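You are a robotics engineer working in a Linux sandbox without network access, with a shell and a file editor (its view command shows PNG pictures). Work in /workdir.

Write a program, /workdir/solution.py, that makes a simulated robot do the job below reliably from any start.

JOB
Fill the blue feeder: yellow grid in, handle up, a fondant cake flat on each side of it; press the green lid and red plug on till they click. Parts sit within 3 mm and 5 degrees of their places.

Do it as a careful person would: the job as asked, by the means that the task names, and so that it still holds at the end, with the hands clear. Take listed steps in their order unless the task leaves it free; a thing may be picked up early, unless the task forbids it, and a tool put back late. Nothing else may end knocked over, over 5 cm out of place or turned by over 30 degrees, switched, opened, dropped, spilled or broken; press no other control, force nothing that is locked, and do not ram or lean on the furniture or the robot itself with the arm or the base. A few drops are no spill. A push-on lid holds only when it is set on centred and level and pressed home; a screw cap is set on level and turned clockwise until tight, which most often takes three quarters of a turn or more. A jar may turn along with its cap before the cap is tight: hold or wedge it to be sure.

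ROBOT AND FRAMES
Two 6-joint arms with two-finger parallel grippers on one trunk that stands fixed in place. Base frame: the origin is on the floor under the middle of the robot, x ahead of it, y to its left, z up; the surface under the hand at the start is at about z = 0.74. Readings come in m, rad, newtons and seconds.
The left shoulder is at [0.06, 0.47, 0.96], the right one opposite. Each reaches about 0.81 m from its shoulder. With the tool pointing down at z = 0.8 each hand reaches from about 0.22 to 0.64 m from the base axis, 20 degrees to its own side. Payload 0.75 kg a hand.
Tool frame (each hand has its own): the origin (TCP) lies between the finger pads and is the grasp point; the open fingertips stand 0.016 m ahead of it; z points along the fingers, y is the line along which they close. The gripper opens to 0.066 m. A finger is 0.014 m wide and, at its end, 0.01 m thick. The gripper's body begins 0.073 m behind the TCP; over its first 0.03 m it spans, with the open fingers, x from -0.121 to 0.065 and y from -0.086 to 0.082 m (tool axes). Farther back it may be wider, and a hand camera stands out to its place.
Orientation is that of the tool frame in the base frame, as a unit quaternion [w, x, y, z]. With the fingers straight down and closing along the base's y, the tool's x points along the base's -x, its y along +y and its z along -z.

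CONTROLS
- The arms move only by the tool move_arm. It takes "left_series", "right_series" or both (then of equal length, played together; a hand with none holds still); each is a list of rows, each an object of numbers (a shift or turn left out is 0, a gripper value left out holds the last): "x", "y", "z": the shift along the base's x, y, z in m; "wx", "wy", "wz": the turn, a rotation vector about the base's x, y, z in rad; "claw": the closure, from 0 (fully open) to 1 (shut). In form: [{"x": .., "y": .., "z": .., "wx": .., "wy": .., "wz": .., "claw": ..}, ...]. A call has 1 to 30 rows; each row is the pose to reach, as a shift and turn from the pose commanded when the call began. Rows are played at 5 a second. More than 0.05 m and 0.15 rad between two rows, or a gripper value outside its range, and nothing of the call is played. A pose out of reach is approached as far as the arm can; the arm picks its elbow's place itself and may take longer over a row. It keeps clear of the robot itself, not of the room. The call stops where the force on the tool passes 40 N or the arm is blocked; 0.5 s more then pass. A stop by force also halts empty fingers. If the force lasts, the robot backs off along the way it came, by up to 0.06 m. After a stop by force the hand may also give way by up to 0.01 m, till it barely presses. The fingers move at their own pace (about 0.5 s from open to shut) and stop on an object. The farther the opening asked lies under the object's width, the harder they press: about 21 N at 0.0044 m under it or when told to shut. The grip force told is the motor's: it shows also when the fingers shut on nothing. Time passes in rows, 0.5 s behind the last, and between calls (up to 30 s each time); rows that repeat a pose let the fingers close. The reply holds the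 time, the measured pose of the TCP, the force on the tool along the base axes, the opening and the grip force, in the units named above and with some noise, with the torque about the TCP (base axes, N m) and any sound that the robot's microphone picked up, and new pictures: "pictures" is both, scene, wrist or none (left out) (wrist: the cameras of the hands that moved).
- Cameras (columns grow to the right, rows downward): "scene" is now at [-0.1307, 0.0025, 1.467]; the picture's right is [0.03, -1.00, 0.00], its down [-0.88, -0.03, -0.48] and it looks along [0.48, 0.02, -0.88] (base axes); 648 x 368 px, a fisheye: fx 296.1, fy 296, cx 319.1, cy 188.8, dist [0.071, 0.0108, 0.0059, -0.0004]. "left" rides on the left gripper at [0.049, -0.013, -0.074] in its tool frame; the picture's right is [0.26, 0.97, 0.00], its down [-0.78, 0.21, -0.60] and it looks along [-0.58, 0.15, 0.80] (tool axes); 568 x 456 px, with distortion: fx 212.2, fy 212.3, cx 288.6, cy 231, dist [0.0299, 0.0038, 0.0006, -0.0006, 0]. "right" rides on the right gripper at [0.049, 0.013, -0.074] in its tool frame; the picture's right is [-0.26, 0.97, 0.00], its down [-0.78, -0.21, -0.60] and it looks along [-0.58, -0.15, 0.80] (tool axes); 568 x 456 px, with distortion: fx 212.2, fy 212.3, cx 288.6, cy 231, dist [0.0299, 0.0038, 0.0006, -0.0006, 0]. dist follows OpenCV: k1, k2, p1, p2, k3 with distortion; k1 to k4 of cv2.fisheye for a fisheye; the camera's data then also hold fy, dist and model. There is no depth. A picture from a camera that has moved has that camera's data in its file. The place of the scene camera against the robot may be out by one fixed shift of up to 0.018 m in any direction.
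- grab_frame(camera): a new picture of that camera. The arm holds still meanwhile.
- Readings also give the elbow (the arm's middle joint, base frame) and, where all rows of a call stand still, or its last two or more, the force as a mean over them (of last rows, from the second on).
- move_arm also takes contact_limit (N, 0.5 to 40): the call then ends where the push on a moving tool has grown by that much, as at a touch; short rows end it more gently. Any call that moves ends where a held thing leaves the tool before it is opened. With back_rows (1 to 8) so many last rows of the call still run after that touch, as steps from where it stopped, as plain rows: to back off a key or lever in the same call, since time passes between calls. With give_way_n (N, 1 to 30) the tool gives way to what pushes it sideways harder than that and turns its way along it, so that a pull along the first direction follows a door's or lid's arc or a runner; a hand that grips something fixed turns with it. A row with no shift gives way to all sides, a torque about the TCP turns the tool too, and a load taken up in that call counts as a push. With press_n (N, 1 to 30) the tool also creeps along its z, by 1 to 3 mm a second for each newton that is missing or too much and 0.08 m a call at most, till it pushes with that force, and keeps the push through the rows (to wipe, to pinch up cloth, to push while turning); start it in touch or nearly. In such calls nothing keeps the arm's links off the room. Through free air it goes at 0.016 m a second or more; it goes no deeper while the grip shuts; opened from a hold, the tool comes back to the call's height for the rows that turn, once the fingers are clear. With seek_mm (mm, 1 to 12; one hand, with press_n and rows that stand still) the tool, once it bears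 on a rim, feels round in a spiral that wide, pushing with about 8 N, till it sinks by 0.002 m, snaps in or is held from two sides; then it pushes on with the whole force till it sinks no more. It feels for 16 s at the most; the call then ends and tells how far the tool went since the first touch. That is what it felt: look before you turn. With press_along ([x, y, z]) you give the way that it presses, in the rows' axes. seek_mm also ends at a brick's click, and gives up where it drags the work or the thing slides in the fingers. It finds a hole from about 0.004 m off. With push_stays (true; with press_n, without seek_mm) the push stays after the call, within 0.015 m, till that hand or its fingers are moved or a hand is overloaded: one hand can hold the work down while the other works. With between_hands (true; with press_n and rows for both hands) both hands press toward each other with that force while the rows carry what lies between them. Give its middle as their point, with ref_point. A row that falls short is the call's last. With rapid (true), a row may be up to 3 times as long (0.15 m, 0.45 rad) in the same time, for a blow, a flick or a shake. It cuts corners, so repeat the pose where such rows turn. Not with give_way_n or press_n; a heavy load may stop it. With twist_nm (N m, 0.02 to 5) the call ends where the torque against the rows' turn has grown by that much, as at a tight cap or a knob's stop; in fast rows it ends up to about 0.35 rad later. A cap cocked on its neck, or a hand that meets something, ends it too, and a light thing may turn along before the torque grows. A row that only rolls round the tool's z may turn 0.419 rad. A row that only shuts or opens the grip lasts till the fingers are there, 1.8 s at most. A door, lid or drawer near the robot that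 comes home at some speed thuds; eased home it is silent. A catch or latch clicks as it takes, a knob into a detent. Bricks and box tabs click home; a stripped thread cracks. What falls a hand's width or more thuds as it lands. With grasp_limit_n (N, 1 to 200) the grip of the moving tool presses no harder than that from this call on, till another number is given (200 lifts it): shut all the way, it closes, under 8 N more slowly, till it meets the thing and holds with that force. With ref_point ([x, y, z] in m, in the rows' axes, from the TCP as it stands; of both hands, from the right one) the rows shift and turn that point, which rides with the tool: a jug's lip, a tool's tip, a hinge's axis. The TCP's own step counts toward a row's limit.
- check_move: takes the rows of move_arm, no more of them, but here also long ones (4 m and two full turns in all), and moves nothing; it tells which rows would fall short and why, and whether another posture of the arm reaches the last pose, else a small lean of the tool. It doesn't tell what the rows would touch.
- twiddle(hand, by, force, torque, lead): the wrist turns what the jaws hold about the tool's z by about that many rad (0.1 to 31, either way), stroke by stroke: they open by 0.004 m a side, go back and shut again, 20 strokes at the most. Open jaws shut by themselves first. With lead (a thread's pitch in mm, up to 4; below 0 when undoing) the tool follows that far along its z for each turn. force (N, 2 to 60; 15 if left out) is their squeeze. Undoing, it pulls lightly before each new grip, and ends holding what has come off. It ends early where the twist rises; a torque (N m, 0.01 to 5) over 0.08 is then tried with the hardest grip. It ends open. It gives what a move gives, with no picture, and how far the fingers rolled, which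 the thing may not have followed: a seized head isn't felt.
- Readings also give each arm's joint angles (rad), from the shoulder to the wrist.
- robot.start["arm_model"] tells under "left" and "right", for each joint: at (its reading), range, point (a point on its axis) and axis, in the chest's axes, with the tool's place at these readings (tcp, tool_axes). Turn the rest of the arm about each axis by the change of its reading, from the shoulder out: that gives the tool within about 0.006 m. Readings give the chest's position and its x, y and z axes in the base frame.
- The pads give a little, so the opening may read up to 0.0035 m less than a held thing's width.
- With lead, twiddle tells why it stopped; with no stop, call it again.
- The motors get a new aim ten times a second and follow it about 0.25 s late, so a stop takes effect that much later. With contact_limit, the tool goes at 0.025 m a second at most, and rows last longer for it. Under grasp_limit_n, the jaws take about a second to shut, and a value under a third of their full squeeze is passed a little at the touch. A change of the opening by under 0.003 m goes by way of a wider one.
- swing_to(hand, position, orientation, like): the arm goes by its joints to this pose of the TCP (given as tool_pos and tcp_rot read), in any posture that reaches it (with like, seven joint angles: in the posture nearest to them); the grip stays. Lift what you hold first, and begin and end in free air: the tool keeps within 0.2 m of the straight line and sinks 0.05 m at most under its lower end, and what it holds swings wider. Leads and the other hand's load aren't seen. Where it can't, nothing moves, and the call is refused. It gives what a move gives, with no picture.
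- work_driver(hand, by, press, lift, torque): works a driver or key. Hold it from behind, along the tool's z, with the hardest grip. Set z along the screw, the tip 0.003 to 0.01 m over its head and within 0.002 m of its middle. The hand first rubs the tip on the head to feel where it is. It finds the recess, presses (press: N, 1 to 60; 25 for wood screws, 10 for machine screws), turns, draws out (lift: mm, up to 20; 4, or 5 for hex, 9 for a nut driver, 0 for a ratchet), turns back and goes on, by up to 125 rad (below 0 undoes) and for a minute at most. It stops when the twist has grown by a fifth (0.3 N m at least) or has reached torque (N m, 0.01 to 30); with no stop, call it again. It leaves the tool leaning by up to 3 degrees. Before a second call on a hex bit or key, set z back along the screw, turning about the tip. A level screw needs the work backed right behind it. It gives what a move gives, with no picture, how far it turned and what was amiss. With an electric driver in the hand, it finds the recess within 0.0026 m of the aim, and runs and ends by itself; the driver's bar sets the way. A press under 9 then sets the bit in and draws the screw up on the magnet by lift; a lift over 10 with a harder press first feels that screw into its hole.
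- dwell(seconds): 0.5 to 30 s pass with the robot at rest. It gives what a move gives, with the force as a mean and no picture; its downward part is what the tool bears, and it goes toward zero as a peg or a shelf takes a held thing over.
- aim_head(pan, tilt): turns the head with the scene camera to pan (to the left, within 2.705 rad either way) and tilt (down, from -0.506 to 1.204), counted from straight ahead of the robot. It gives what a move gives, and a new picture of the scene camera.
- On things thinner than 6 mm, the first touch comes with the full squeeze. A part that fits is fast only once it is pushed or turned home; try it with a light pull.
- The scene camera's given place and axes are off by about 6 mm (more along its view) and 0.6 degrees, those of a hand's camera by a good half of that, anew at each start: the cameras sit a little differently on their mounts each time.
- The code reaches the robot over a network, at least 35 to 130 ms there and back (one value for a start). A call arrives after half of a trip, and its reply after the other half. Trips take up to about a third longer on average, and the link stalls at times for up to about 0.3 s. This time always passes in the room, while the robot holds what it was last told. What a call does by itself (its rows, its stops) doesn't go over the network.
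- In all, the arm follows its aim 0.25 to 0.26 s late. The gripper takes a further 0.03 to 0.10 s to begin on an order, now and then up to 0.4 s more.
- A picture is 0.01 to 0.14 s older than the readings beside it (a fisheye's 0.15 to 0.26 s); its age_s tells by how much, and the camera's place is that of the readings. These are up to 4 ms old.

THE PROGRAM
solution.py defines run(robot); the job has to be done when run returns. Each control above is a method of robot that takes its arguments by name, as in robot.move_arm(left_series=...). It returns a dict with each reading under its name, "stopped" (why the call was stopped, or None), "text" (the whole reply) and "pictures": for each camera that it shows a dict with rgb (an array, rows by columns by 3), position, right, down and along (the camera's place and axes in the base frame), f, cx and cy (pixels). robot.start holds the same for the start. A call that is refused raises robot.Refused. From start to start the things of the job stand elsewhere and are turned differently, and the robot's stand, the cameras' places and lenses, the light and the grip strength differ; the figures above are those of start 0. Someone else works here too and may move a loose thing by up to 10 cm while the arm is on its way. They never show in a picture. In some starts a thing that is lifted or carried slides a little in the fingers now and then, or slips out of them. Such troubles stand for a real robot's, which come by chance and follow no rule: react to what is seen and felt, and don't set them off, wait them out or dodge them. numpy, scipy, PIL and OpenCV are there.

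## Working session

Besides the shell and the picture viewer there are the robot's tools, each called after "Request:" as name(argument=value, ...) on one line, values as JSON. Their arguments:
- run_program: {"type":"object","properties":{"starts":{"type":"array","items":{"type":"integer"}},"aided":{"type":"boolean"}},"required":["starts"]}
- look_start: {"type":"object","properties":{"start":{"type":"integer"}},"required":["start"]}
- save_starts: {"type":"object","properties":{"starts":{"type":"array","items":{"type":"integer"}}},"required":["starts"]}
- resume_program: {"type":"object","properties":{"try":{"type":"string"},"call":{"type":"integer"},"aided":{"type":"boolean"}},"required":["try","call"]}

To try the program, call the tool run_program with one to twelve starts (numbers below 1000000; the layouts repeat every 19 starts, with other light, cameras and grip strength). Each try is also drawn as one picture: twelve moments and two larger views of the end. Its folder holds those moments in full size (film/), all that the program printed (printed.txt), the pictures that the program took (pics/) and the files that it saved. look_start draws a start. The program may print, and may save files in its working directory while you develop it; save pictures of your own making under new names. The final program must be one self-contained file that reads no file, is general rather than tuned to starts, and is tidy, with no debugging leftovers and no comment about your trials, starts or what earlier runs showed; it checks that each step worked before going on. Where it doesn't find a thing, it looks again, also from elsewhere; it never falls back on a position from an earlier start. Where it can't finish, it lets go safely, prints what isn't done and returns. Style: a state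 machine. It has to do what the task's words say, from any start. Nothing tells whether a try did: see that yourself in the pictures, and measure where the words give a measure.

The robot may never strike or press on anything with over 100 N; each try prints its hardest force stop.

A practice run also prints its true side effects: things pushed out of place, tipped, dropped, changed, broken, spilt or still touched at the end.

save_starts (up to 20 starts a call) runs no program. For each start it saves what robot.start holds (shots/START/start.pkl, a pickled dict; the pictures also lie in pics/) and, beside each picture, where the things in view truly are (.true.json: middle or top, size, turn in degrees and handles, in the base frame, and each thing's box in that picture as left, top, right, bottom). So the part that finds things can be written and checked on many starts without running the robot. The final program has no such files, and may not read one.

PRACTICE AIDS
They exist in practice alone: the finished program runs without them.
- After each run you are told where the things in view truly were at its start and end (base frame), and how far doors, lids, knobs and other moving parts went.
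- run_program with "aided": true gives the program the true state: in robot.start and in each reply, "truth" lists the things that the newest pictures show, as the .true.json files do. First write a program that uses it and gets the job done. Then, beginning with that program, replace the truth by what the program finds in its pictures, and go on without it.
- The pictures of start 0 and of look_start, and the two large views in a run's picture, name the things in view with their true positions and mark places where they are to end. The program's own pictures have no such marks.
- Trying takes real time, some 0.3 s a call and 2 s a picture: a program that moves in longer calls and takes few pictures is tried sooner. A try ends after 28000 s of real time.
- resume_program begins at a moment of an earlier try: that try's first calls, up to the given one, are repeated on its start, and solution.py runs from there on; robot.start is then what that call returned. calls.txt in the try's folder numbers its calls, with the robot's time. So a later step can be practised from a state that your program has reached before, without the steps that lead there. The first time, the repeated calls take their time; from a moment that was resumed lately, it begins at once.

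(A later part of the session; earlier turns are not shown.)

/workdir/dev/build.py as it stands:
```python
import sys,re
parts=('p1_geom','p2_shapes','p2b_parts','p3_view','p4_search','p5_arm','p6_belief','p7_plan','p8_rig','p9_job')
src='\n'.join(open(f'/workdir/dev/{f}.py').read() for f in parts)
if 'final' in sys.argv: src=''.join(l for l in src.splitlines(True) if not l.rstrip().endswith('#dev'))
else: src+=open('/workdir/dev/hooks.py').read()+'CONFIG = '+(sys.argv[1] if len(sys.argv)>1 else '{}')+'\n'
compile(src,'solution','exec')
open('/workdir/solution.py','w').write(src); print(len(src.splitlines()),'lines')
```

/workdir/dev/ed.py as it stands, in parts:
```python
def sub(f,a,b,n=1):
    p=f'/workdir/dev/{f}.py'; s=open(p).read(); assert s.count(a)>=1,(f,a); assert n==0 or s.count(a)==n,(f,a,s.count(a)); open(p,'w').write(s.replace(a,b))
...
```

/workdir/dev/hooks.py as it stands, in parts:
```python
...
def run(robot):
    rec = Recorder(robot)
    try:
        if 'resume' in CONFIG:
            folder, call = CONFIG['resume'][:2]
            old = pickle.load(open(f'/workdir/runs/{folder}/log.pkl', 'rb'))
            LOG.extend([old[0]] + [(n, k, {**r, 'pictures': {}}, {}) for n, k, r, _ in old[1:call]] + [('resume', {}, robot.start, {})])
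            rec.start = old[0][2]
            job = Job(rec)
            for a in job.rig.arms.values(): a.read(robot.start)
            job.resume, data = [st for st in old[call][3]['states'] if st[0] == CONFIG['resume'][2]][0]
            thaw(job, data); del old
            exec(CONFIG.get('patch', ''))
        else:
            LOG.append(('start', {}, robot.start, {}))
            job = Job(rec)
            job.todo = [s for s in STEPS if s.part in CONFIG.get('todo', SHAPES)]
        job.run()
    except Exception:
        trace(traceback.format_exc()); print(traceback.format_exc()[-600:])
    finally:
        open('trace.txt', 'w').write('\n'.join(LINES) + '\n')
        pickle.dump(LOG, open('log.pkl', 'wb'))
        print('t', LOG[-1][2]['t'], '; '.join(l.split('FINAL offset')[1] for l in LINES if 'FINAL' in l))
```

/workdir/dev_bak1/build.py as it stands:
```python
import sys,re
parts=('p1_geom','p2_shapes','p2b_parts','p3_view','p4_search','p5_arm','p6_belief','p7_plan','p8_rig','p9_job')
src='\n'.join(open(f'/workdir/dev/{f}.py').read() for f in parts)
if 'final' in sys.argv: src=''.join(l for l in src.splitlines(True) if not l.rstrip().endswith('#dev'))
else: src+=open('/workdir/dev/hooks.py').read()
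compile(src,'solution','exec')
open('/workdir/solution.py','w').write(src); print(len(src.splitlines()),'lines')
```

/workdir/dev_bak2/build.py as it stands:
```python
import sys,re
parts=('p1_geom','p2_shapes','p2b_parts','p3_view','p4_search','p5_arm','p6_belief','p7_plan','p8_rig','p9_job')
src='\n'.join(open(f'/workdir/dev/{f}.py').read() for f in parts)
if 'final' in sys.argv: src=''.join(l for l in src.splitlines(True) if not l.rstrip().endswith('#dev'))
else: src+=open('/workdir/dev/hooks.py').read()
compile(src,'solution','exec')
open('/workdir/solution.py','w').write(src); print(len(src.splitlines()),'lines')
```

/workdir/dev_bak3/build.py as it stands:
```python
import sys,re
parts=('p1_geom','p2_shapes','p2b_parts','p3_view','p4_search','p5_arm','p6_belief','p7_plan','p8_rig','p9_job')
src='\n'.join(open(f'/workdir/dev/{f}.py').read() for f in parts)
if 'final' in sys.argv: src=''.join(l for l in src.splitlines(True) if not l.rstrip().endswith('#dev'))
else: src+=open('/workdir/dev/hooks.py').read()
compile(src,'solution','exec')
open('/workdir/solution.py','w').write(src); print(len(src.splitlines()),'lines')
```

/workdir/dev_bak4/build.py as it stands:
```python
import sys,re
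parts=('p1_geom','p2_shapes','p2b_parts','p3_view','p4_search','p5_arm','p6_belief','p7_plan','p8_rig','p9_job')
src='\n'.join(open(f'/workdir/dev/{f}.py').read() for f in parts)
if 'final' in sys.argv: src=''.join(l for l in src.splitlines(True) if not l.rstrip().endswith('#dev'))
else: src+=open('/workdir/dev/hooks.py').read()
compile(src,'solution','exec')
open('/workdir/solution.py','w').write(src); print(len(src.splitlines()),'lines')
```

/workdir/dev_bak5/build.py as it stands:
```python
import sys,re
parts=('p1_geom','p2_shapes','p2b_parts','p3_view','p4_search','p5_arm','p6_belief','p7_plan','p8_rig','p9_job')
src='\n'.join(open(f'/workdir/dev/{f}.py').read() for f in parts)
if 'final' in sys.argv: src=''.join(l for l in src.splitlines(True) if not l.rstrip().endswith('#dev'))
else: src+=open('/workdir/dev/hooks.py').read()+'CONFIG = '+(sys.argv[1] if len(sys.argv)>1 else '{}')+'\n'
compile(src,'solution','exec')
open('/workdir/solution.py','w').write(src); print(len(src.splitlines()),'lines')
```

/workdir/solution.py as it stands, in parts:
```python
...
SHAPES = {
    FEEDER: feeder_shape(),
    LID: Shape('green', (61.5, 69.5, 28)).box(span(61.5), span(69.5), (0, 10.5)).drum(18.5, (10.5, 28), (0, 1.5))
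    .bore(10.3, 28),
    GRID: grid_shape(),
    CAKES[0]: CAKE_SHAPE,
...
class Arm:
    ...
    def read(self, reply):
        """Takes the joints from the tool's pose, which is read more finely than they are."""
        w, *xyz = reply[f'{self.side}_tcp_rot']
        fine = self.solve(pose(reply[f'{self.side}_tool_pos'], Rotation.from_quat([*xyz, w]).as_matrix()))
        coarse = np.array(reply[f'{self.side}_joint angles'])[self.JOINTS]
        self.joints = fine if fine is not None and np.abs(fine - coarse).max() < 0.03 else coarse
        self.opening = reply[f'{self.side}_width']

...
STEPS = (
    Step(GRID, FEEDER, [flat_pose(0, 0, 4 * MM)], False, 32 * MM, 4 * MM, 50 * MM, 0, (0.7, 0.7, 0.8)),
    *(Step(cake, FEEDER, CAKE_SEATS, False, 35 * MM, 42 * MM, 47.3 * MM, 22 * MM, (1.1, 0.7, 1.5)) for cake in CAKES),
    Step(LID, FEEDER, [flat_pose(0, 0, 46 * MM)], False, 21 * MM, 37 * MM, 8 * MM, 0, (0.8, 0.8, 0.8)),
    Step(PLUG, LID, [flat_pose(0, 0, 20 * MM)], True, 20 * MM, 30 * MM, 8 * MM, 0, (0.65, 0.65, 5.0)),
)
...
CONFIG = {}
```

```bash
cd /workdir && sed -n 130,175p runs/025_start65/trace.txt | cut -c1-260
```

```text
178    see l:feed 0.92/87/0  l:lid 0.95/321/2  s:feed 0.86/48/0  s:lid 0.87/138/1  r:feed -  r:lid 0.70/123/3
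178 FINAL offset lid [0.8 0.6 1.4 -0.2 0.0 0.5] TRUE 0.0 0.0 z800 yaw0 feeder [516, 51, 767]
178 == choose lid
178 plan plug right 10.5 tilt 40 skew 0  0
178 == approach plug
181    see r:plug 0.88/70/5
181 == reach plug
183    see r:plug 0.88/74/0
189    steer 1.6/23 0.5/16 0.6/13 0.8/10 0.2/5 0.2/2 0.2/-1 [-0.2 -0.2 -1.5 -0.3 0.2 0.2]
190    see r:plug 0.87/75/0
190    grip error [0.2 0.1 -0.8 -0.0 0.1 0.1]
190 == grasp plug
191    width 0.0287
193    see r:plug 0.84/92/4
193    in hand [-0.7 0.8 -1.0 0.3 0.2 -0.1]
193 == carry plug
195    see l:lid 0.96/324/2  s:lid 0.93/167/1  r:lid 0.29/2/-1
198    see r:plug 0.80/69/0  l:plug 0.71/40/0  l:lid 0.96/302/1  s:plug 0.00/0/-1  s:lid 0.92/134/0  r:lid 0.73/136/7
198    offset [-0.2 2.8 38.1 0.7 -1.5 -0.0] in hand [-0.4 1.0 -1.5 0.4 0.5 -0.2] TRUE -1.1 1.9 z856 yaw4 feeder [516, 51, 800]
198 == align plug
206    steer 4.0/23 1.8/22 0.4/20 0.7/16 1.1/12 0.5/8 1.2/2 3.2/-2 0.3/-1 [0.1 -0.2 -1.3 -1.4 -0.2 0.0]
207    see r:plug 0.86/71/0  l:plug 0.84/41/1  l:lid 0.93/248/1  s:plug 0.00/0/-1  s:lid 0.93/117/0  r:lid 0.63/115/3
207    offset [-0.2 0.7 14.3 0.4 -1.5 -0.0] in hand [-0.3 1.1 -1.7 0.4 0.6 -0.2] TRUE -1.1 0.9 z832 yaw4 feeder [516, 51, 800]
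207 == lower plug
211    steer 1.0/13 1.1/11 1.0/5 1.0/3 0.9/-0 [-0.1 -0.6 -0.2 -1.5 -0.0 -0.0]
212    see r:plug 0.85/62/0  l:plug 0.68/34/1  l:lid 0.91/212/0  s:plug 0.00/0/-1  s:lid 0.92/98/0  r:lid 0.90/127/2
212    offset [0.6 -0.3 1.1 0.0 -1.4 -0.0] in hand [-0.2 1.1 -1.9 0.2 0.6 -0.0] TRUE 0.0 0.0 z819 yaw3 feeder [516, 51, 800]
212 == press plug
213    press 10 [0.2, 0.2, 18.6] [0.5158, 0.047, 0.8267]
215    press 16 [7.5, 8.9, 22.5] [0.5158, 0.047, 0.8266]
217    press 24 [3.7, 5.0, 34.6] [0.5159, 0.0469, 0.8264]
218 == release plug
220 == check plug
221    see l:lid 0.96/244/1  l:plug 0.92/79/1  s:lid 0.95/133/0  s:plug 0.74/49/1  r:lid 0.95/114/1  r:plug 0.89/74/1
221 FINAL offset plug [0.2 -0.2 0.3 -0.2 0.3 -0.0] TRUE 0.0 0.0 z818 yaw4 feeder [517, 52, 800]
221 == tamp plug
224    see l:lid 0.95/244/0  s:lid 0.91/118/1  r:lid 0.94/130/1
230    steer 1.9/27 1.1/20 0.6/17 0.6/13 0.9/9 1.0/6 0.1/1 [-0.2 0.0 1.3 0.7 -0.6 0.1]
231    TEXT heard: snap
231    press 10 [-7.6, -9.8, 18.6] [0.5149, 0.0486, 0.8405]
233 == check plug
234    see l:lid 0.96/238/0  l:plug 0.89/57/2  s:lid 0.92/119/0  s:plug 0.80/27/0  r:lid 0.94/148/0  r:plug 0.87/52/2
234 FINAL offset plug [0.2 -0.1 -0.7 -0.2 0.2 -0.0] TRUE 0.0 0.0 z817 yaw4 feeder [517, 52, 800]
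234 == choose plug
234 == finish plug
```

```bash
cd /workdir && sed -n 140,175p runs/025_start71/trace.txt | cut -c1-260;  sed -n 126,160p runs/025_start74/trace.txt | cut -c1-260
```

```text
186    see l:feed 0.91/53/-1  l:lid 0.97/286/1  s:feed 0.92/60/0  s:lid 0.76/126/1  r:feed -  r:lid 0.91/181/1
186 FINAL offset lid [-0.1 0.0 1.3 -0.2 -0.3 -0.2] TRUE 0.0 0.0 z800 yaw-1 feeder [430, 51, 767]
186 == choose lid
186 plan plug right 3.4 tilt 25 skew 0  0
186 == approach plug
192    see r:plug 0.91/77/3
192 == reach plug
194    see r:plug 0.90/63/1
199    steer 1.3/17 2.0/14 0.6/10 1.1/6 0.6/2 0.3/-1 [-0.4 -0.3 -1.1 -0.1 -0.0 -0.0]
200    see r:plug 0.90/77/1
200    grip error [-0.3 -0.7 -1.3 -0.1 -0.3 0.1]
200 == grasp plug
201    width 0.0282
203    see r:plug 0.72/48/1
203    in hand [-0.3 -0.1 -2.0 0.1 1.0 -0.0]
203 == carry plug
205    see l:lid 0.96/297/1  s:lid 0.88/159/2  r:lid -
208    see r:plug 0.76/70/1  l:plug 0.86/79/2  l:lid 0.95/296/2  s:plug 0.00/0/-1  s:lid 0.82/118/1  r:lid 0.78/144/9
208    offset [0.7 1.1 23.5 1.7 2.3 0.0] in hand [0.1 -0.0 -2.4 -0.3 1.3 0.1] TRUE 1.9 1.2 z841 yaw-19 feeder [430, 51, 800]
208 == align plug
217    steer 3.1/7 2.6/8 2.8/9 1.9/8 3.6/3 3.1/4 0.8/5 1.2/3 0.7/0 [0.1 -0.4 0.4 0.3 -0.7 -0.2]
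218    see r:plug 0.81/59/2  l:plug 0.90/77/1  l:lid 0.95/276/1  s:plug 0.00/0/-1  s:lid 0.82/110/1  r:lid 0.84/126/2
218    offset [-0.2 -0.6 14.7 -0.3 -0.5 -0.0] in hand [0.1 0.0 -2.3 -0.5 1.4 0.1] TRUE 0.0 0.0 z832 yaw-19 feeder [430, 51, 800]
218 == lower plug
222    steer 1.0/13 0.6/13 0.4/10 1.2/6 0.6/0 [0.0 -0.4 0.2 0.5 -0.3 0.0]
223    see r:plug 0.84/64/0  l:plug 0.90/61/1  l:lid 0.95/234/1  s:plug 0.00/0/-1  s:lid 0.82/100/1  r:lid 0.87/148/0
223    offset [-0.3 0.3 1.3 0.0 -0.9 0.0] in hand [0.1 0.2 -2.4 -0.8 1.2 0.3] TRUE 0.0 0.0 z819 yaw-19 feeder [430, 51, 800]
223 == press plug
224    TEXT heard: snap
224    press 10 [2.1, 2.5, 17.4] [0.4224, 0.0578, 0.8402]
225 == release plug
227 == check plug
228    see l:lid 0.95/236/0  l:plug 0.85/51/1  s:lid 0.81/120/0  s:plug 0.85/42/0  r:lid 0.96/148/1  r:plug 0.85/53/1
228 FINAL offset plug [0.1 -0.2 -1.0 0.0 0.1 0.0] TRUE 0.0 0.0 z817 yaw-19 feeder [430, 51, 800]
228 == choose plug
228 == finish plug
163    see l:feed 0.93/142/1  l:lid 0.91/288/0  s:feed 0.91/59/0  s:lid 0.91/210/3  r:feed -  r:lid 0.96/194/0
163 FINAL offset lid [0.1 -0.2 -0.1 0.1 0.3 -0.1] TRUE 0.0 0.0 z800 yaw0 feeder [383, -37, 767]
163 == choose lid
163 plan plug right 1.3 tilt 15 skew 0  0
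163 == approach plug
166    see r:plug 0.89/76/3
166 == reach plug
168    see r:plug 0.89/75/0
173    steer 1.6/11 1.6/8 0.2/4 1.5/-3 0.3/-1 [-0.5 0.2 -1.0 0.0 0.5 -0.1]
174    see r:plug 0.85/64/0
174    grip error [-0.1 0.6 -0.6 0.0 0.4 -0.0]
174 == grasp plug
175    width 0.0284
177    see r:plug 0.82/60/0
177    in hand [0.2 -0.1 -0.8 -0.2 -0.3 0.0]
177 == carry plug
179    see l:lid 0.92/301/0  s:lid 0.97/230/3  r:lid 0.16/18/-1
182    see r:plug 0.74/57/1  l:plug 0.50/24/-1  l:lid 0.94/278/0  s:plug 0.87/42/0  s:lid 0.96/192/2  r:lid 0.82/157/1
182    offset [-1.9 2.7 38.0 0.3 2.7 0.0] in hand [0.2 -0.1 -0.7 0.2 0.0 -0.0] TRUE -0.8 2.1 z856 yaw-54 feeder [383, -37, 800]
182 == align plug
189    steer 3.0/13 1.2/12 2.5/7 2.0/6 2.1/5 1.0/2 0.7/-0 [-0.1 0.5 -0.2 0.6 0.0 0.2]
190    see r:plug 0.86/58/1  l:plug 0.88/55/1  l:lid 0.90/238/1  s:plug 0.62/39/0  s:lid 0.94/169/1  r:lid 0.89/152/2
190    offset [0.7 0.2 15.1 0.2 -0.6 0.0] in hand [0.5 -0.1 -1.1 0.2 0.2 -0.0] TRUE 1.0 -0.1 z833 yaw-53 feeder [383, -37, 800]
190 == lower plug
194    steer 1.1/14 3.0/10 0.5/10 0.4/6 0.4/1 [-0.2 -0.2 1.5 0.5 0.2 -0.2]
195    see r:plug 0.87/64/0  l:plug 0.88/39/1  l:lid 0.92/190/1  s:plug 0.44/30/-1  s:lid 0.94/152/1  r:lid 0.93/144/0
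195    offset [-0.1 0.6 2.8 0.1 -0.3 0.0] in hand [0.6 -0.1 -1.4 0.2 0.1 -0.0] TRUE 0.0 0.0 z820 yaw-53 feeder [383, -37, 800]
195 == press plug
196    TEXT heard: snap
196    press 10 [3.4, 5.9, 18.0] [0.3809, -0.0385, 0.8348]
197 == release plug
199 == check plug
200    see l:lid 0.92/220/1  l:plug 0.87/52/1  s:lid 0.91/187/2  s:plug 0.81/35/0  r:lid 0.96/159/0  r:plug 0.88/54/1
200 FINAL offset plug [-0.1 -0.2 -1.1 0.1 -0.0 0.0] TRUE 0.0 0.0 z817 yaw-53 feeder [383, -38, 800]
200 == choose plug
```

```bash
cd /workdir && python3 - <<'E'
exec(open('dev/ed.py').read())
sub('hooks.py',"""            job.todo = [s for s in STEPS if s.part in CONFIG.get('todo', SHAPES)]
""","""            job.todo = [s for s in STEPS if s.part in CONFIG.get('todo', SHAPES)]
            exec(CONFIG.get('patch', ''))
""")
E
cat dev/ed.py; python3 dev/build.py "{'todo':['lid','plug'],'patch':'Job.press = lambda self: self.release'}"; grep -n "^CONFIG" solution.py
```

```text
def sub(f,a,b,n=1):
    p=f'/workdir/dev/{f}.py'; s=open(p).read(); assert s.count(a)>=1,(f,a); assert n==0 or s.count(a)==n,(f,a,s.count(a)); open(p,'w').write(s.replace(a,b))
def between(f,a,b,new):
    p=f'/workdir/dev/{f}.py'; s=open(p).read(); i=s.index(a); j=len(s) if b is None else s.index(b,i); open(p,'w').write(s[:i]+new+s[j:])
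2001 lines
2001:CONFIG = {'todo':['lid','plug'],'patch':'Job.press = lambda self: self.release'}Traceback (most recent call last):
  File "<stdin>", line 2, in <module>
  File "<string>", line 2, in sub
FileNotFoundError: [Errno 2] No such file or directory: '/workdir/dev/hooks.py.py'
```

```bash
cd /workdir && python3 - <<'E'
exec(open('dev/ed.py').read())
sub('hooks',"""            job.todo = [s for s in STEPS if s.part in CONFIG.get('todo', SHAPES)]
""","""            job.todo = [s for s in STEPS if s.part in CONFIG.get('todo', SHAPES)]
            exec(CONFIG.get('patch', ''))
""")
E
python3 dev/build.py "{'todo':['lid','plug'],'patch':'Job.press = lambda self: self.release'}"; grep -n "^CONFIG\|exec(CONFIG" solution.py
```

```text
2002 lines
1989:            exec(CONFIG.get('patch', ''))
1994:            exec(CONFIG.get('patch', ''))
2002:CONFIG = {'todo':['lid','plug'],'patch':'Job.press = lambda self: self.release'}
```

Request:
run_program(starts=[76,78,81,84], aided=true)

```text
start 76: the program ran to its end; ended at 209 s after 108 calls; force stops 0; side effects: none; picture: runs/026_start76/film.png
truly, at the start (base frame, m): fondant feeder middle [0.34, 0.064, 0.767], turned -94.0 degrees; bee grid middle [0.319, 0.212, 0.762], turned -97.0 degrees; fondant cake middle [0.406, 0.47, 0.759], turned 162.0 degrees; fondant cake middle [0.329, 0.319, 0.759], turned 171.0 degrees; feeder lid middle [0.335, -0.087, 0.754], turned -100.0 degrees; vent plug middle [0.354, -0.201, 0.751], turned 70.0 degrees; marker pen middle [0.53, 0.13, 0.749], turned -82.0 degrees; silicone spatula middle [0.56, 0.36, 0.746], turned -86.0 degrees; kitchen scale middle [0.34, -0.335, 0.749], turned -90.0 degrees; top wax paper sheet middle [0.614, -0.193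, 0.741]; middle wax paper sheet middle [0.613, -0.195, 0.741]; bottom wax paper sheet middle [0.612, -0.197, 0.74]; wire bow middle [0.548, 0.7, 0.75], turned -90.0 degrees
truly, at the end (base frame, m): fondant feeder middle [0.339, 0.064, 0.767], turned -95.0 degrees; bee grid middle [0.319, 0.212, 0.762], turned -97.0 degrees; fondant cake middle [0.406, 0.47, 0.759], turned 162.0 degrees; fondant cake middle [0.329, 0.319, 0.759], turned 171.0 degrees; feeder lid middle [0.339, 0.064, 0.801], turned 85.0 degrees; vent plug middle [0.339, 0.064, 0.818], turned -125.0 degrees; kitchen scale tare button middle [0.264, -0.39, 0.759], slid to -0.0 (shut 0.0, open 0.002); wire bow middle [0.548, 0.7, 0.75], turned -90.0 degrees; kitchen scale middle [0.34, -0.335, 0.749], turned -90.0 degrees; silicone spatula middle [0.56, 0.36, 0.746], turned -86.0 degrees
truly, parts that move: opened carton front flap turns from 0 (shut) to 150 (open) degrees: -0 at the start, -0 to -0 on the way, -0 at the end; opened carton left flap turns from 0 (shut) to 150 (open) degrees: -0 at the start, -0 to -0 on the way, -0 at the end; kitchen scale tare button slides from 0 (shut) to 2 (open) mm: -0 at the start, -0 to -0 on the way, -0 at the end
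The feeder is filled and shut.
t 209.2  lid [-0.4 -0.4 1.8 -0.4 -0.6 -0.3] TRUE 0.0 0.0 z801 yaw0 feeder [339, 64, 767];  plug [0.0 0.5 0.6 -0.1 0.3 0.0] TRUE 0.0 0.0 z819 yaw-30 feeder [339, 64, 801];  plug [-0.1 0.3 -0.5 -0.0 0.3 0.0] TRUE 0.0 0.0 z818 yaw-30 feeder [339, 64, 801]

start 78: the program ran to its end; ended at 249 s after 141 calls; force stops 0; side effects: none; picture: runs/026_start78/film.png
truly, at the start (base frame, m): fondant feeder middle [0.5, -0.001, 0.767], turned -91.0 degrees; bee grid middle [0.572, 0.157, 0.762], turned -96.0 degrees; fondant cake middle [0.409, 0.276, 0.759], turned -93.0 degrees; fondant cake middle [0.62, 0.396, 0.759], turned -77.0 degrees; feeder lid middle [0.485, -0.141, 0.754], turned -91.0 degrees; vent plug middle [0.613, -0.123, 0.751], turned 53.0 degrees
truly, at the end (base frame, m): fondant feeder middle [0.499, -0.003, 0.767], turned -91.0 degrees; bee grid middle [0.572, 0.157, 0.762], turned -96.0 degrees; fondant cake middle [0.409, 0.276, 0.759], turned -93.0 degrees; fondant cake middle [0.62, 0.396, 0.759], turned -77.0 degrees; feeder lid middle [0.499, -0.003, 0.8], turned -91.0 degrees; vent plug middle [0.499, -0.003, 0.817], turned 66.0 degrees; kitchen scale tare button middle [0.414, -0.44, 0.759], slid to -0.0 (shut 0.0, open 0.002); kitchen scale middle [0.49, -0.385, 0.749], turned -90.0 degrees; wire bow middle [0.698, 0.65, 0.75], turned -90.0 degrees
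truly, parts that move: kitchen scale tare button slides from 0 (shut) to 2 (open) mm: -0 at the start, -0 to -0 on the way, -0 at the end; opened carton front flap turns from 0 (shut) to 150 (open) degrees: -0 at the start, -0 to -0 on the way, -0 at the end
approach: the lid isn't where it was
carry: stopped in row 8 (right hand): the held thing left the tool; the commanded pose is now the measured one
The feeder is filled and shut.
t 249.3  lid [0.3 0.4 1.9 -0.1 -0.3 0.4] TRUE -1.0 -0.0 z801 yaw0 feeder [500, -2, 767];  lid [0.3 0.4 1.2 -0.2 -0.2 0.3] TRUE 0.0 0.0 z800 yaw0 feeder [500, -3, 767];  plug [0.3 -0.4 0.4 0.1 -0.4 -0.0] TRUE 0.0 -1.0 z818 yaw-23 feeder [499, -3, 800];  plug [0.2 -0.1 -0.7 -0.1 -0.4 0.0] TRUE 0.0 0.0 z817 yaw-23 feeder [499, -3, 800]

start 81: the program ran to its end; ended at 324 s after 150 calls; force stops 0; side effects: none; picture: runs/026_start81/film.png
truly, at the start (base frame, m): fondant feeder middle [0.478, 0.01, 0.767], turned -98.0 degrees; bee grid middle [0.492, 0.149, 0.762], turned -90.0 degrees; fondant cake middle [0.557, 0.332, 0.759], turned 92.0 degrees; fondant cake middle [0.458, 0.385, 0.759], turned 77.0 degrees; feeder lid middle [0.447, -0.153, 0.754], turned -92.0 degrees; vent plug middle [0.588, -0.132, 0.751], turned 100.0 degrees; kitchen scale middle [0.44, -0.385, 0.749], turned -90.0 degrees; kitchen scale tare button middle [0.364, -0.44, 0.759], slid to -0.0 (shut 0.0, open 0.002)
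truly, at the end (base frame, m): fondant feeder middle [0.478, 0.009, 0.767], turned -98.0 degrees; bee grid middle [0.492, 0.149, 0.762], turned -90.0 degrees; fondant cake middle [0.557, 0.332, 0.759], turned 92.0 degrees; fondant cake middle [0.458, 0.385, 0.759], turned 77.0 degrees; feeder lid middle [0.477, 0.009, 0.801], turned 82.0 degrees; vent plug middle [0.477, 0.009, 0.818], turned 122.0 degrees; kitchen scale tare button middle [0.364, -0.44, 0.759], slid to -0.0 (shut 0.0, open 0.002); kitchen scale middle [0.44, -0.385, 0.749], turned -90.0 degrees; wire bow middle [0.648, 0.65, 0.75], turned -90.0 degrees
truly, parts that move: kitchen scale tare button slides from 0 (shut) to 2 (open) mm: -0 at the start, -0 to -0 on the way, -0 at the end; opened carton front flap turns from 0 (shut) to 150 (open) degrees: -0 at the start, -0 to -0 on the way, -0 at the end; opened carton left flap turns from 0 (shut) to 150 (open) degrees: -0 at the start, -0 to -0 on the way, -0 at the end
carry: stopped in row 12 (right hand): the held thing left the tool; the commanded pose is now the measured one
grasp: stopped in row 6 (right hand): the held thing left the tool; the commanded pose is now the measured one
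The feeder is filled and shut.
t 323.7  lid [0.3 0.8 1.9 -0.1 0.1 -0.0] TRUE 0.0 0.0 z801 yaw0 feeder [478, 10, 767];  plug [-0.3 0.2 0.6 -0.1 0.3 0.0] TRUE 0.0 0.0 z819 yaw40 feeder [477, 9, 801];  plug [-0.2 0.0 -0.5 -0.1 0.6 -0.0] TRUE 0.0 0.0 z818 yaw40 feeder [477, 9, 801]

start 84: the program ran to its end; ended at 197 s after 113 calls; force stops 0; side effects: none; picture: runs/026_start84/film.png
truly, at the start (base frame, m): fondant feeder middle [0.515, 0.052, 0.767], turned -95.0 degrees; bee grid middle [0.49, 0.234, 0.762], turned -89.0 degrees; fondant cake middle [0.624, 0.274, 0.759], turned 81.0 degrees; fondant cake middle [0.536, 0.387, 0.759], turned -176.0 degrees; feeder lid middle [0.501, -0.106, 0.754], turned -88.0 degrees; vent plug middle [0.611, -0.113, 0.751], turned 104.0 degrees; marker pen middle [0.68, 0.13, 0.749], turned -82.0 degrees
truly, at the end (base frame, m): fondant feeder middle [0.516, 0.052, 0.767], turned -94.0 degrees; bee grid middle [0.49, 0.234, 0.762], turned -89.0 degrees; fondant cake middle [0.624, 0.274, 0.759], turned 81.0 degrees; fondant cake middle [0.536, 0.387, 0.759], turned -176.0 degrees; feeder lid middle [0.516, 0.052, 0.8], turned -94.0 degrees; vent plug middle [0.516, 0.052, 0.817], turned 90.0 degrees; kitchen scale tare button middle [0.414, -0.39, 0.759], slid to -0.0 (shut 0.0, open 0.002); kitchen scale middle [0.49, -0.335, 0.749], turned -90.0 degrees; wire bow middle [0.698, 0.7, 0.75], turned -90.0 degrees
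truly, parts that move: kitchen scale tare button slides from 0 (shut) to 2 (open) mm: -0 at the start, -0 to -0 on the way, -0 at the end; opened carton front flap turns from 0 (shut) to 150 (open) degrees: -0 at the start, -0 to -0 on the way, -0 at the end
The feeder is filled and shut.
t 197.3  lid [-0.0 0.3 1.8 -0.1 -0.7 -0.3] TRUE -1.0 -0.1 z801 yaw0 feeder [516, 53, 767];  lid [0.4 0.1 1.0 0.1 -0.4 -0.5] TRUE 0.0 0.0 z800 yaw-1 feeder [516, 53, 767];  plug [-0.5 -0.0 0.5 0.1 0.6 -0.0] TRUE 0.0 0.0 z818 yaw4 feeder [516, 52, 800];  plug [-0.1 0.0 -0.6 -0.0 0.9 -0.0] TRUE 0.0 0.0 z817 yaw4 feeder [516, 52, 800]
```

```bash
cd /workdir && for r in 026_start76 026_start81 026_start78 026_start84; do echo == $r; grep -E "TEXT|TROUBLE|FINAL|press|== (lower|release|tamp|<lambda>)" runs/$r/trace.txt | cut -c1-200; done; sed -n 18,40p runs/026_start76/trace.txt | cut -c1-240
```

```text
== 026_start76
 40 == lower lid
 55 == <lambda> lid
 55 == release lid
 56    TEXT heard: snap
 58 FINAL offset lid [-0.4 -0.4 1.8 -0.4 -0.6 -0.3] TRUE 0.0 0.0 z801 yaw0 feeder [339, 64, 767]
 84 == lower plug
 90 == <lambda> plug
 90 == release plug
 93 FINAL offset plug [0.0 0.5 0.6 -0.1 0.3 0.0] TRUE 0.0 0.0 z819 yaw-30 feeder [339, 64, 801]
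 93 == tamp plug
102    TEXT heard: snap
102    press 10 [0.4, 0.0, 16.8] [0.3419, 0.0641, 0.8491]
105 FINAL offset plug [-0.1 0.3 -0.5 -0.0 0.3 0.0] TRUE 0.0 0.0 z818 yaw-30 feeder [339, 64, 801]
== 026_start81
 24    TEXT stopped in row 12 (right hand): the held thing left the tool; the commanded pose is now the measured one
 24 TROUBLE stopped in row 12 (right hand): the held thing left the tool; the commanded pose is now the measured one
 43    TEXT stopped in row 6 (right hand): the held thing left the tool; the commanded pose is now the measured one
 43 TROUBLE stopped in row 6 (right hand): the held thing left the tool; the commanded pose is now the measured one
 76 == lower lid
 79 == <lambda> lid
 79 == release lid
 80    TEXT heard: snap
 82 FINAL offset lid [0.3 0.8 1.9 -0.1 0.1 -0.0] TRUE 0.0 0.0 z801 yaw0 feeder [478, 10, 767]
128 == lower plug
132 == <lambda> plug
132 == release plug
135 FINAL offset plug [-0.3 0.2 0.6 -0.1 0.3 0.0] TRUE 0.0 0.0 z819 yaw40 feeder [477, 9, 801]
135 == tamp plug
143    TEXT heard: snap
143    press 10 [-4.5, -5.5, 17.1] [0.4799, 0.006, 0.8435]
146 FINAL offset plug [-0.2 0.0 -0.5 -0.1 0.6 -0.0] TRUE 0.0 0.0 z818 yaw40 feeder [477, 9, 801]
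== 026_start78
  9 TROUBLE the lid isn't where it was
 29    TEXT stopped in row 8 (right hand): the held thing left the tool; the commanded pose is now the measured one
 29 TROUBLE stopped in row 8 (right hand): the held thing left the tool; the commanded pose is now the measured one
 62 == lower lid
 71 == <lambda> lid
 71 == release lid
 74 FINAL offset lid [0.3 0.4 1.9 -0.1 -0.3 0.4] TRUE -1.0 -0.0 z801 yaw0 feeder [500, -2, 767]
 74 == tamp lid
 82    TEXT heard: snap
 82    press 16 [-6.1, -4.5, 15.6] [0.4987, -0.0002, 0.8306]
 85 FINAL offset lid [0.3 0.4 1.2 -0.2 -0.2 0.3] TRUE 0.0 0.0 z800 yaw0 feeder [500, -3, 767]
118 == lower plug
123 == <lambda> plug
123 == release plug
126 FINAL offset plug [0.3 -0.4 0.4 0.1 -0.4 -0.0] TRUE 0.0 -1.0 z818 yaw-23 feeder [499, -3, 800]
126 == tamp plug
134    TEXT heard: snap
134    press 10 [0.8, 1.3, 16.2] [0.4984, -0.0011, 0.8461]
137 FINAL offset plug [0.2 -0.1 -0.7 -0.1 -0.4 0.0] TRUE 0.0 0.0 z817 yaw-23 feeder [499, -3, 800]
== 026_start84
 35 == lower lid
 44 == <lambda> lid
 44 == release lid
 47 FINAL offset lid [-0.0 0.3 1.8 -0.1 -0.7 -0.3] TRUE -1.0 -0.1 z801 yaw0 feeder [516, 53, 767]
 47 == tamp lid
 56    TEXT heard: snap
 56    press 16 [-12.1, -11.7, 25.3] [0.5134, 0.0479, 0.8254]
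 59 FINAL offset lid [0.4 0.1 1.0 0.1 -0.4 -0.5] TRUE 0.0 0.0 z800 yaw-1 feeder [516, 53, 767]
 88 == lower plug
 93 == <lambda> plug
 93 == release plug
 96 FINAL offset plug [-0.5 -0.0 0.5 0.1 0.6 -0.0] TRUE 0.0 0.0 z818 yaw4 feeder [516, 52, 800]
 96 == tamp plug
106    TEXT heard: snap
106    press 10 [3.6, 5.5, 17.7] [0.5141, 0.0479, 0.8402]
109 FINAL offset plug [-0.1 0.0 -0.6 -0.0 0.9 -0.0] TRUE 0.0 0.0 z817 yaw4 feeder [516, 52, 800]
 20 == carry lid
 22    see l:feed 0.91/327/4  s:feed 0.93/240/1  r:feed 0.78/35/3
 25    see r:lid 0.91/148/0  l:lid 0.87/170/2  l:feed 0.76/151/2  s:lid 0.66/82/1  s:feed 0.91/103/1  r:feed -
 25    offset [-3.2 -0.2 29.7 0.7 2.1 -0.4] in hand [-0.7 -0.1 -2.1 -0.1 0.0 0.7] TRUE -2.0 -0.1 z829 yaw0 feeder [340, 64, 767]
 25 == align lid
 32    steer 1.1/6 1.8/2 2.2/1 1.9/2 1.5/-0 1.4/1 0.2/1 [-0.0 0.1 0.8 0.4 -0.1 0.1]
 33    see r:lid 0.81/143/0  l:lid 0.84/209/0  l:feed 0.93/132/77  s:lid 0.81/99/1  s:feed 0.91/70/1  r:feed -
 33    offset [1.3 0.4 16.3 -0.3 -0.8 0.7] in hand [-0.7 -0.1 -2.1 -0.1 -0.0 0.7] TRUE 1.0 0.1 z816 yaw0 feeder [340, 64, 767]
 35    steer 1.9/1 1.1/2 0.7/-1 [0.6 -0.2 -1.2 0.7 -0.5 -0.1]
 36    see r:lid 0.76/135/0  l:lid 0.80/213/3  l:feed 0.91/120/25  s:lid 0.83/95/2  s:feed 0.91/70/0  r:feed -
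 36    offset [-0.9 -1.0 14.9 -0.7 -0.9 -0.1] in hand [-0.7 -0.1 -2.1 -0.2 -0.1 0.8] TRUE -1.0 -0.1 z813 yaw0 feeder [340, 64, 767]
 39    steer 1.7/-0 1.0/0 1.6/1 0.6/1 [0.5 0.1 1.5 0.8 -0.5 -0.1]
 40    see r:lid 0.80/144/0  l:lid 0.83/210/1  l:feed 0.91/129/15  s:lid 0.80/94/1  s:feed 0.91/72/0  r:feed -
 40    offset [0.1 -0.7 16.8 -0.7 -1.0 -0.0] in hand [-0.7 -0.1 -2.0 -0.2 -0.1 0.8] TRUE 0.0 0.0 z815 yaw0 feeder [340, 64, 767]
 40 == lower lid
 54    steer 0.9/15 1.0/13 0.6/10 0.2/6 0.2/3 1.4/2 1.2/2 1.3/1 1.2/2 1.3/1 0.4/2 0.6/2 1.4/1 1.2/1 1.0/1 [0.2 0.7 1.4 1.4 -1.0 -0.1]
 55    see r:lid 0.80/144/3  l:lid 0.86/218/1  l:feed 0.94/72/1  s:lid 0.87/91/2  s:feed 0.92/60/1  r:feed -
 55    offset [-0.1 -0.7 2.1 -0.6 -0.5 -0.3] in hand [-1.1 0.1 -2.3 -0.8 -1.0 1.6] TRUE 0.0 0.0 z801 yaw0 feeder [339, 64, 767]
 55 == <lambda> lid
 55 == release lid
 56    TEXT heard: snap
 57 == check lid
 58    see l:feed 0.93/70/0  l:lid 0.88/237/2  s:feed 0.89/58/0  s:lid 0.92/156/2  r:feed -  r:lid 0.93/203/2
```

```bash
cd /workdir && python3 dev/build.py "{'drops':{'grid':['any'],'cake':['any'],'lid':['near'],'plug':['near']},'seed':2}"
```

```text
2002 lines
```

Request:
run_program(starts=[77,79,80,82,83], aided=true)

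```text
start 77: the program ran to its end; ended at 551 s after 270 calls; force stops 0; side effects: none; picture: runs/027_start77/film.png
truly, at the start (base frame, m): fondant feeder middle [0.481, 0.055, 0.767], turned -95.0 degrees; bee grid middle [0.448, 0.248, 0.762], turned -108.0 degrees; fondant cake middle [0.39, 0.396, 0.759], turned -61.0 degrees; fondant cake middle [0.543, 0.419, 0.759], turned 89.0 degrees; feeder lid middle [0.476, -0.091, 0.754], turned -88.0 degrees; vent plug middle [0.394, -0.201, 0.751], turned -49.0 degrees; kitchen scale middle [0.44, -0.335, 0.749], turned -90.0 degrees; kitchen scale tare button middle [0.364, -0.39, 0.759], slid to -0.0 (shut 0.0, open 0.002)
truly, at the end (base frame, m): fondant feeder middle [0.484, 0.054, 0.767], turned -94.0 degrees; feeder lid middle [0.484, 0.054, 0.801], turned -94.0 degrees; vent plug middle [0.484, 0.054, 0.818], turned 77.0 degrees; kitchen scale tare button middle [0.364, -0.39, 0.759], slid to -0.0 (shut 0.0, open 0.002); kitchen scale middle [0.44, -0.335, 0.749], turned -90.0 degrees; wire bow middle [0.648, 0.7, 0.75], turned -90.0 degrees; silicone spatula middle [0.66, 0.36, 0.746], turned -86.0 degrees
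truly, parts that move: kitchen scale tare button slides from 0 (shut) to 2 (open) mm: -0 at the start, -0 to -0 on the way, -0 at the end; opened carton front flap turns from 0 (shut) to 150 (open) degrees: -0 at the start, -0 to -0 on the way, -0 at the end; opened carton left flap turns from 0 (shut) to 150 (open) degrees: -0 at the start, -0 to -0 on the way, -0 at the end
align: dropped for the test
align: dropped for the test
carry: dropped for the test
lower: dropped for the test
approach: the plug isn't where it was
lower: dropped for the test
The feeder is filled and shut.
t 551.1  grid [0.1 0.1 1.2 -0.0 -0.2 0.2] TRUE 0.0 0.0 z767 yaw1 feeder [480, 54, 767];  first cake [3.4 -0.2 -0.1 0.0 0.1 -0.3] TRUE 4.3 -0.0 z766 yaw0 feeder [480, 54, 767];  first cake [0.3 1.4 -0.0 0.0 0.1 -0.2] TRUE 1.1 1.7 z766 yaw0 feeder [480, 54, 767];  second cake [-0.8 -1.5 -0.2 0.0 -0.0 0.1] TRUE -0.1 -1.6 z766 yaw1 feeder [480, 54, 767];  second cake [0.2 1.5 -0.1 -0.0 -0.0 -0.1] TRUE 0.6 1.4 z766 yaw0 feeder [480, 54, 767];  lid [0.4 -0.3 1.7 -0.4 -0.3 0.1] TRUE 0.0 0.0 z801 yaw0 feeder [484, 55, 767];  plug [-0.2 0.2 -0.9 -0.1 0.2 0.0] TRUE 0.0 0.0 z818 yaw-9 feeder [484, 54, 801]

start 79: the program ran to its end; ended at 696 s after 344 calls; force stops 0; side effects: none; picture: runs/027_start79/film.png
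truly, at the start (base frame, m): fondant feeder middle [0.383, -0.11, 0.767], turned -90.0 degrees; bee grid middle [0.432, 0.067, 0.762], turned 0.0 degrees; fondant cake middle [0.394, 0.173, 0.759], turned 2.0 degrees; fondant cake middle [0.4, 0.311, 0.759], turned -171.0 degrees; feeder lid middle [0.382, -0.25, 0.754], turned -93.0 degrees; vent plug middle [0.46, -0.363, 0.751], turned -169.0 degrees; marker pen middle [0.58, -0.02, 0.749], turned -82.0 degrees; silicone spatula middle [0.61, 0.21, 0.746], turned -86.0 degrees; kitchen scale middle [0.39, -0.485, 0.749], turned -90.0 degrees; kitchen scale tare button middle [0.314, -0.54, 0.759], slid to -0.0 (shut 0.0, open 0.002); top wax paper sheet middle [0.664, -0.343, 0.741]
truly, at the end (base frame, m): fondant feeder middle [0.383, -0.112, 0.767], turned -90.0 degrees; feeder lid middle [0.383, -0.112, 0.8], turned -90.0 degrees; vent plug middle [0.383, -0.112, 0.817], turned 41.0 degrees; marker pen middle [0.58, -0.02, 0.749], turned -82.0 degrees; wire bow middle [0.598, 0.55, 0.75], turned -90.0 degrees; top wax paper sheet middle [0.664, -0.343, 0.741]; kitchen scale middle [0.387, -0.482, 0.749], turned -93.0 degrees; silicone spatula middle [0.61, 0.21, 0.746], turned -86.0 degrees
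truly, parts that move: kitchen scale tare button slides from 0 (shut) to 2 (open) mm: -0 at the start, -0 to -0 on the way, -0 at the end; opened carton front flap turns from 0 (shut) to 150 (open) degrees: -0 at the start, -0 to -0 on the way, -0 at the end; opened carton left flap turns from 0 (shut) to 150 (open) degrees: -0 at the start, -0 to -0 on the way, -0 at the end
carry: dropped for the test
align: dropped for the test
carry: dropped for the test
lower: dropped for the test
lower: dropped for the test
reach: the plug isn't where it was
Traceback (most recent call last):
  File "solution.py", line 1995, in run
    job.run()
    ~~~~~~~^^
  File "solution.py", line 1418, in run
    state = self.give_up() if count == MOST_STATES else state()
                                                        ~~~~~^^
  File "solution.py", line 1793, in check
    self.todo.remove(step)
    ~~~~~~~~~~~~~~~~^^^^^^
ValueError: list.remove(x): x not in list

t 696.0  grid [0.2 -0.5 0.7 0.3 0.2 0.2] TRUE -0.0 -1.0 z767 yaw1 feeder [383, -111, 767];  first cake [3.4 0.1 -0.3 -0.1 -0.0 3.4] TRUE 4.0 -0.5 z766 yaw4 feeder [383, -111, 767];  first cake [-0.3 0.2 -0.4 -0.1 -0.0 2.7] TRUE -0.0 -0.5 z766 yaw3 feeder [383, -111, 767];  second cake [0.1 1.9 -0.1 0.0 0.0 -0.6] TRUE 1.0 1.5 z766 yaw0 feeder [383, -111, 767];  second cake [-0.4 -0.9 -0.3 -0.0 -0.0 -1.0] TRUE 0.0 -1.5 z766 yaw-1 feeder [383, -111, 767];  lid [-0.1 -0.6 1.7 0.1 0.1 -0.1] TRUE 0.0 0.0 z800 yaw0 feeder [383, -112, 767];  plug [0.6 -0.7 0.1 0.1 -0.2 0.0] TRUE 1.0 -0.0 z818 yaw-49 feeder [383, -112, 800];  plug [-0.1 -0.6 -0.5 0.7 -1.3 -0.0] TRUE 0.0 0.0 z817 yaw-50 feeder [383, -112, 800]

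start 80: the program ran to its end; ended at 606 s after 266 calls; force stops 0; side effects: none; picture: runs/027_start80/film.png
truly, at the start (base frame, m): fondant feeder middle [0.419, 0.012, 0.767], turned -93.0 degrees; bee grid middle [0.523, 0.155, 0.762], turned -90.0 degrees; fondant cake middle [0.42, 0.362, 0.759], turned 105.0 degrees; fondant cake middle [0.562, 0.28, 0.759], turned 105.0 degrees; feeder lid middle [0.464, -0.129, 0.754], turned -90.0 degrees; vent plug middle [0.427, -0.232, 0.751], turned -2.0 degrees; kitchen scale middle [0.44, -0.385, 0.749], turned -90.0 degrees; marker pen middle [0.63, 0.08, 0.749], turned -82.0 degrees; kitchen scale tare button middle [0.364, -0.44, 0.759], slid to -0.0 (shut 0.0, open 0.002)
truly, at the end (base frame, m): fondant feeder middle [0.417, 0.008, 0.767], turned -89.0 degrees; feeder lid middle [0.417, 0.008, 0.8], turned -89.0 degrees; vent plug middle [0.417, 0.008, 0.817], turned 148.0 degrees; marker pen middle [0.63, 0.08, 0.749], turned -82.0 degrees; kitchen scale tare button middle [0.364, -0.44, 0.759], slid to -0.0 (shut 0.0, open 0.002); kitchen scale middle [0.44, -0.385, 0.749], turned -90.0 degrees; silicone spatula middle [0.66, 0.31, 0.746], turned -86.0 degrees; top wax paper sheet middle [0.714, -0.243, 0.741]; middle wax paper sheet middle [0.713, -0.245, 0.741]; bottom wax paper sheet middle [0.712, -0.247, 0.74]
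truly, parts that move: kitchen scale tare button slides from 0 (shut) to 2 (open) mm: -0 at the start, -0 to -0 on the way, -0 at the end; opened carton front flap turns from 0 (shut) to 150 (open) degrees: -0 at the start, -0 to -0 on the way, -0 at the end; opened carton left flap turns from 0 (shut) to 150 (open) degrees: -0 at the start, -0 to -0 on the way, -0 at the end
lower: dropped for the test
align: dropped for the test
carry: dropped for the test
lower: dropped for the test
lower: dropped for the test
approach: the plug isn't where it was
Traceback (most recent call last):
  File "solution.py", line 1995, in run
    job.run()
    ~~~~~~~^^
  File "solution.py", line 1418, in run
    state = self.give_up() if count == MOST_STATES else state()
                                                        ~~~~~^^
  File "solution.py", line 1793, in check
    self.todo.remove(step)
    ~~~~~~~~~~~~~~~~^^^^^^
ValueError: list.remove(x): x not in list

t 606.2  grid [-0.4 -1.1 0.6 0.2 -0.0 -0.1] TRUE 0.1 -1.0 z767 yaw0 feeder [419, 12, 767];  first cake [1.0 2.0 -0.3 0.0 0.0 -0.2] TRUE 1.3 1.6 z766 yaw0 feeder [419, 12, 767];  first cake [-0.1 0.5 -0.4 0.1 0.1 -0.5] TRUE 0.3 0.6 z766 yaw0 feeder [419, 12, 767];  second cake [0.5 -0.4 -0.3 0.0 0.0 -0.4] TRUE -0.3 -0.6 z766 yaw-1 feeder [419, 12, 767];  lid [0.5 0.2 0.6 -0.3 -0.2 0.3] TRUE 0.0 0.0 z800 yaw0 feeder [417, 8, 767];  plug [-0.1 0.7 -0.0 0.1 0.2 0.0] TRUE 0.0 0.0 z818 yaw58 feeder [417, 8, 800];  plug [-0.1 0.7 -0.2 -0.6 0.2 0.0] TRUE 0.0 0.0 z817 yaw58 feeder [417, 8, 800]

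start 82: the program ran to its end; ended at 630 s after 234 calls; force stops 0; side effects: none; picture: runs/027_start82/film.png
truly, at the start (base frame, m): fondant feeder middle [0.391, 0.103, 0.767], turned -104.0 degrees; bee grid middle [0.381, 0.271, 0.762], turned -89.0 degrees; fondant cake middle [0.414, 0.38, 0.759], turned -171.0 degrees; fondant cake middle [0.522, 0.236, 0.759], turned -88.0 degrees; feeder lid middle [0.426, -0.051, 0.754], turned -88.0 degrees; vent plug middle [0.33, -0.16, 0.751], turned -42.0 degrees; silicone spatula middle [0.61, 0.41, 0.746], turned -86.0 degrees; marker pen middle [0.58, 0.18, 0.749], turned -82.0 degrees; kitchen scale middle [0.39, -0.285, 0.749], turned -90.0 degrees; kitchen scale tare button middle [0.314, -0.34, 0.759], slid to -0.0 (shut 0.0, open 0.002); bottom wax paper sheet middle [0.662, -0.147, 0.74]; middle wax paper sheet middle [0.663, -0.145, 0.741]; top wax paper sheet middle [0.664, -0.143, 0.741]; opened carton front flap middle [0.838, 0.167, 0.985], turned to -0.0 degrees (shut 0.0, open 150.0)
truly, at the end (base frame, m): fondant feeder middle [0.39, 0.104, 0.767], turned -105.0 degrees; bee grid middle [0.389, 0.105, 0.766], turned -105.0 degrees; fondant cake middle [0.417, 0.229, 0.761], turned 151.0 degrees; fondant cake middle [0.419, 0.096, 0.766], turned 76.0 degrees; feeder lid middle [0.426, -0.051, 0.754], turned -88.0 degrees; vent plug middle [0.33, -0.16, 0.751], turned -42.0 degrees; kitchen scale tare button middle [0.314, -0.34, 0.759], slid to -0.0 (shut 0.0, open 0.002); kitchen scale middle [0.39, -0.285, 0.749], turned -90.0 degrees; wire bow middle [0.598, 0.75, 0.75], turned -90.0 degrees; silicone spatula middle [0.61, 0.41, 0.746], turned -86.0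 degrees
truly, parts that move: kitchen scale tare button slides from 0 (shut) to 2 (open) mm: -0 at the start, -0 to -0 on the way, -0 at the end; opened carton front flap turns from 0 (shut) to 150 (open) degrees: -0 at the start, -0 to -0 on the way, -0 at the end; opened carton left flap turns from 0 (shut) to 150 (open) degrees: -0 at the start, -0 to -0 on the way, -0 at the end; opened carton right flap turns from 0 (shut) to 150 (open) degrees: -0 at the start, -0 to -0 on the way, -0 at the end
carry: dropped for the test
carry: dropped for the test
carry: dropped for the test
approach: the second cake isn't where it was
approach: the second cake isn't where it was
approach: the second cake isn't where it was
approach: the second cake isn't where it was
approach: the second cake isn't where it was
approach: the second cake isn't where it was
choose: no hand can take the second cake to its place
inspect: the second cake isn't where it was
reach: the second cake isn't where it was
reach: the second cake isn't where it was
Not done: the second cake is not in its place; the lid is not in its place; the plug is not in its place
t 629.6  grid [0.6 0.2 0.7 -0.2 -0.0 0.1] TRUE 1.0 0.3 z767 yaw0 feeder [390, 104, 767];  first cake [-0.4 -0.1 0.1 0.0 -0.1 0.1] TRUE -0.2 1.4 z766 yaw1 feeder [390, 104, 767]

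start 83: the program ran to its end; ended at 877 s after 307 calls; force stops 0; side effects: none; picture: runs/027_start83/film.png
truly, at the start (base frame, m): fondant feeder middle [0.438, 0.093, 0.767], turned -94.0 degrees; bee grid middle [0.52, 0.274, 0.762], turned -99.0 degrees; fondant cake middle [0.374, 0.357, 0.759], turned 3.0 degrees; fondant cake middle [0.517, 0.387, 0.759], turned 10.0 degrees; feeder lid middle [0.432, -0.049, 0.754], turned -92.0 degrees; vent plug middle [0.412, -0.159, 0.751], turned 69.0 degrees; kitchen scale middle [0.44, -0.285, 0.749], turned -90.0 degrees; kitchen scale tare button middle [0.364, -0.34, 0.759], slid to -0.0 (shut 0.0, open 0.002); marker pen middle [0.63, 0.18, 0.749], turned -82.0 degrees; silicone spatula middle [0.66, 0.41, 0.746], turned -86.0 degrees; bottom wax paper sheet middle [0.712, -0.147, 0.74]; middle wax paper sheet middle [0.713, -0.145, 0.741]; top wax paper sheet middle [0.714, -0.143, 0.741]
truly, at the end (base frame, m): fondant feeder middle [0.437, 0.096, 0.767], turned -95.0 degrees; feeder lid middle [0.437, 0.096, 0.8], turned -96.0 degrees; vent plug middle [0.437, 0.096, 0.818], turned -27.0 degrees; kitchen scale tare button middle [0.364, -0.34, 0.759], slid to -0.0 (shut 0.0, open 0.002); kitchen scale middle [0.44, -0.285, 0.749], turned -90.0 degrees; wire bow middle [0.648, 0.75, 0.75], turned -90.0 degrees; silicone spatula middle [0.66, 0.41, 0.746], turned -86.0 degrees
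truly, parts that move: kitchen scale tare button slides from 0 (shut) to 2 (open) mm: -0 at the start, -0 to -0 on the way, -0 at the end; opened carton front flap turns from 0 (shut) to 150 (open) degrees: -0 at the start, -0 to -0 on the way, -0 at the end; opened carton left flap turns from 0 (shut) to 150 (open) degrees: -0 at the start, -0 to -0 on the way, -0 at the end
lower: dropped for the test
carry: dropped for the test
align: dropped for the test
lower: dropped for the test
lower: dropped for the test
approach: the plug isn't where it was
reach: the plug isn't where it was
reach: the plug isn't where it was
approach: the plug isn't where it was
approach: the plug isn't where it was
reach: the plug isn't where it was
Not done: the plug is not in its place
t 876.6  grid [-1.1 0.1 1.1 -0.1 -0.4 -0.3] TRUE -1.0 -0.1 z767 yaw0 feeder [438, 93, 767];  second cake [0.6 0.6 -0.3 0.0 -0.1 0.6] TRUE -0.2 -0.4 z766 yaw0 feeder [438, 93, 767];  first cake [-0.2 1.0 0.0 0.0 0.0 -0.8] TRUE 0.1 1.4 z766 yaw-1 feeder [438, 93, 767];  lid [-0.4 0.7 1.1 -0.3 0.1 -0.3] TRUE 0.0 0.0 z800 yaw-1 feeder [437, 96, 767]
```

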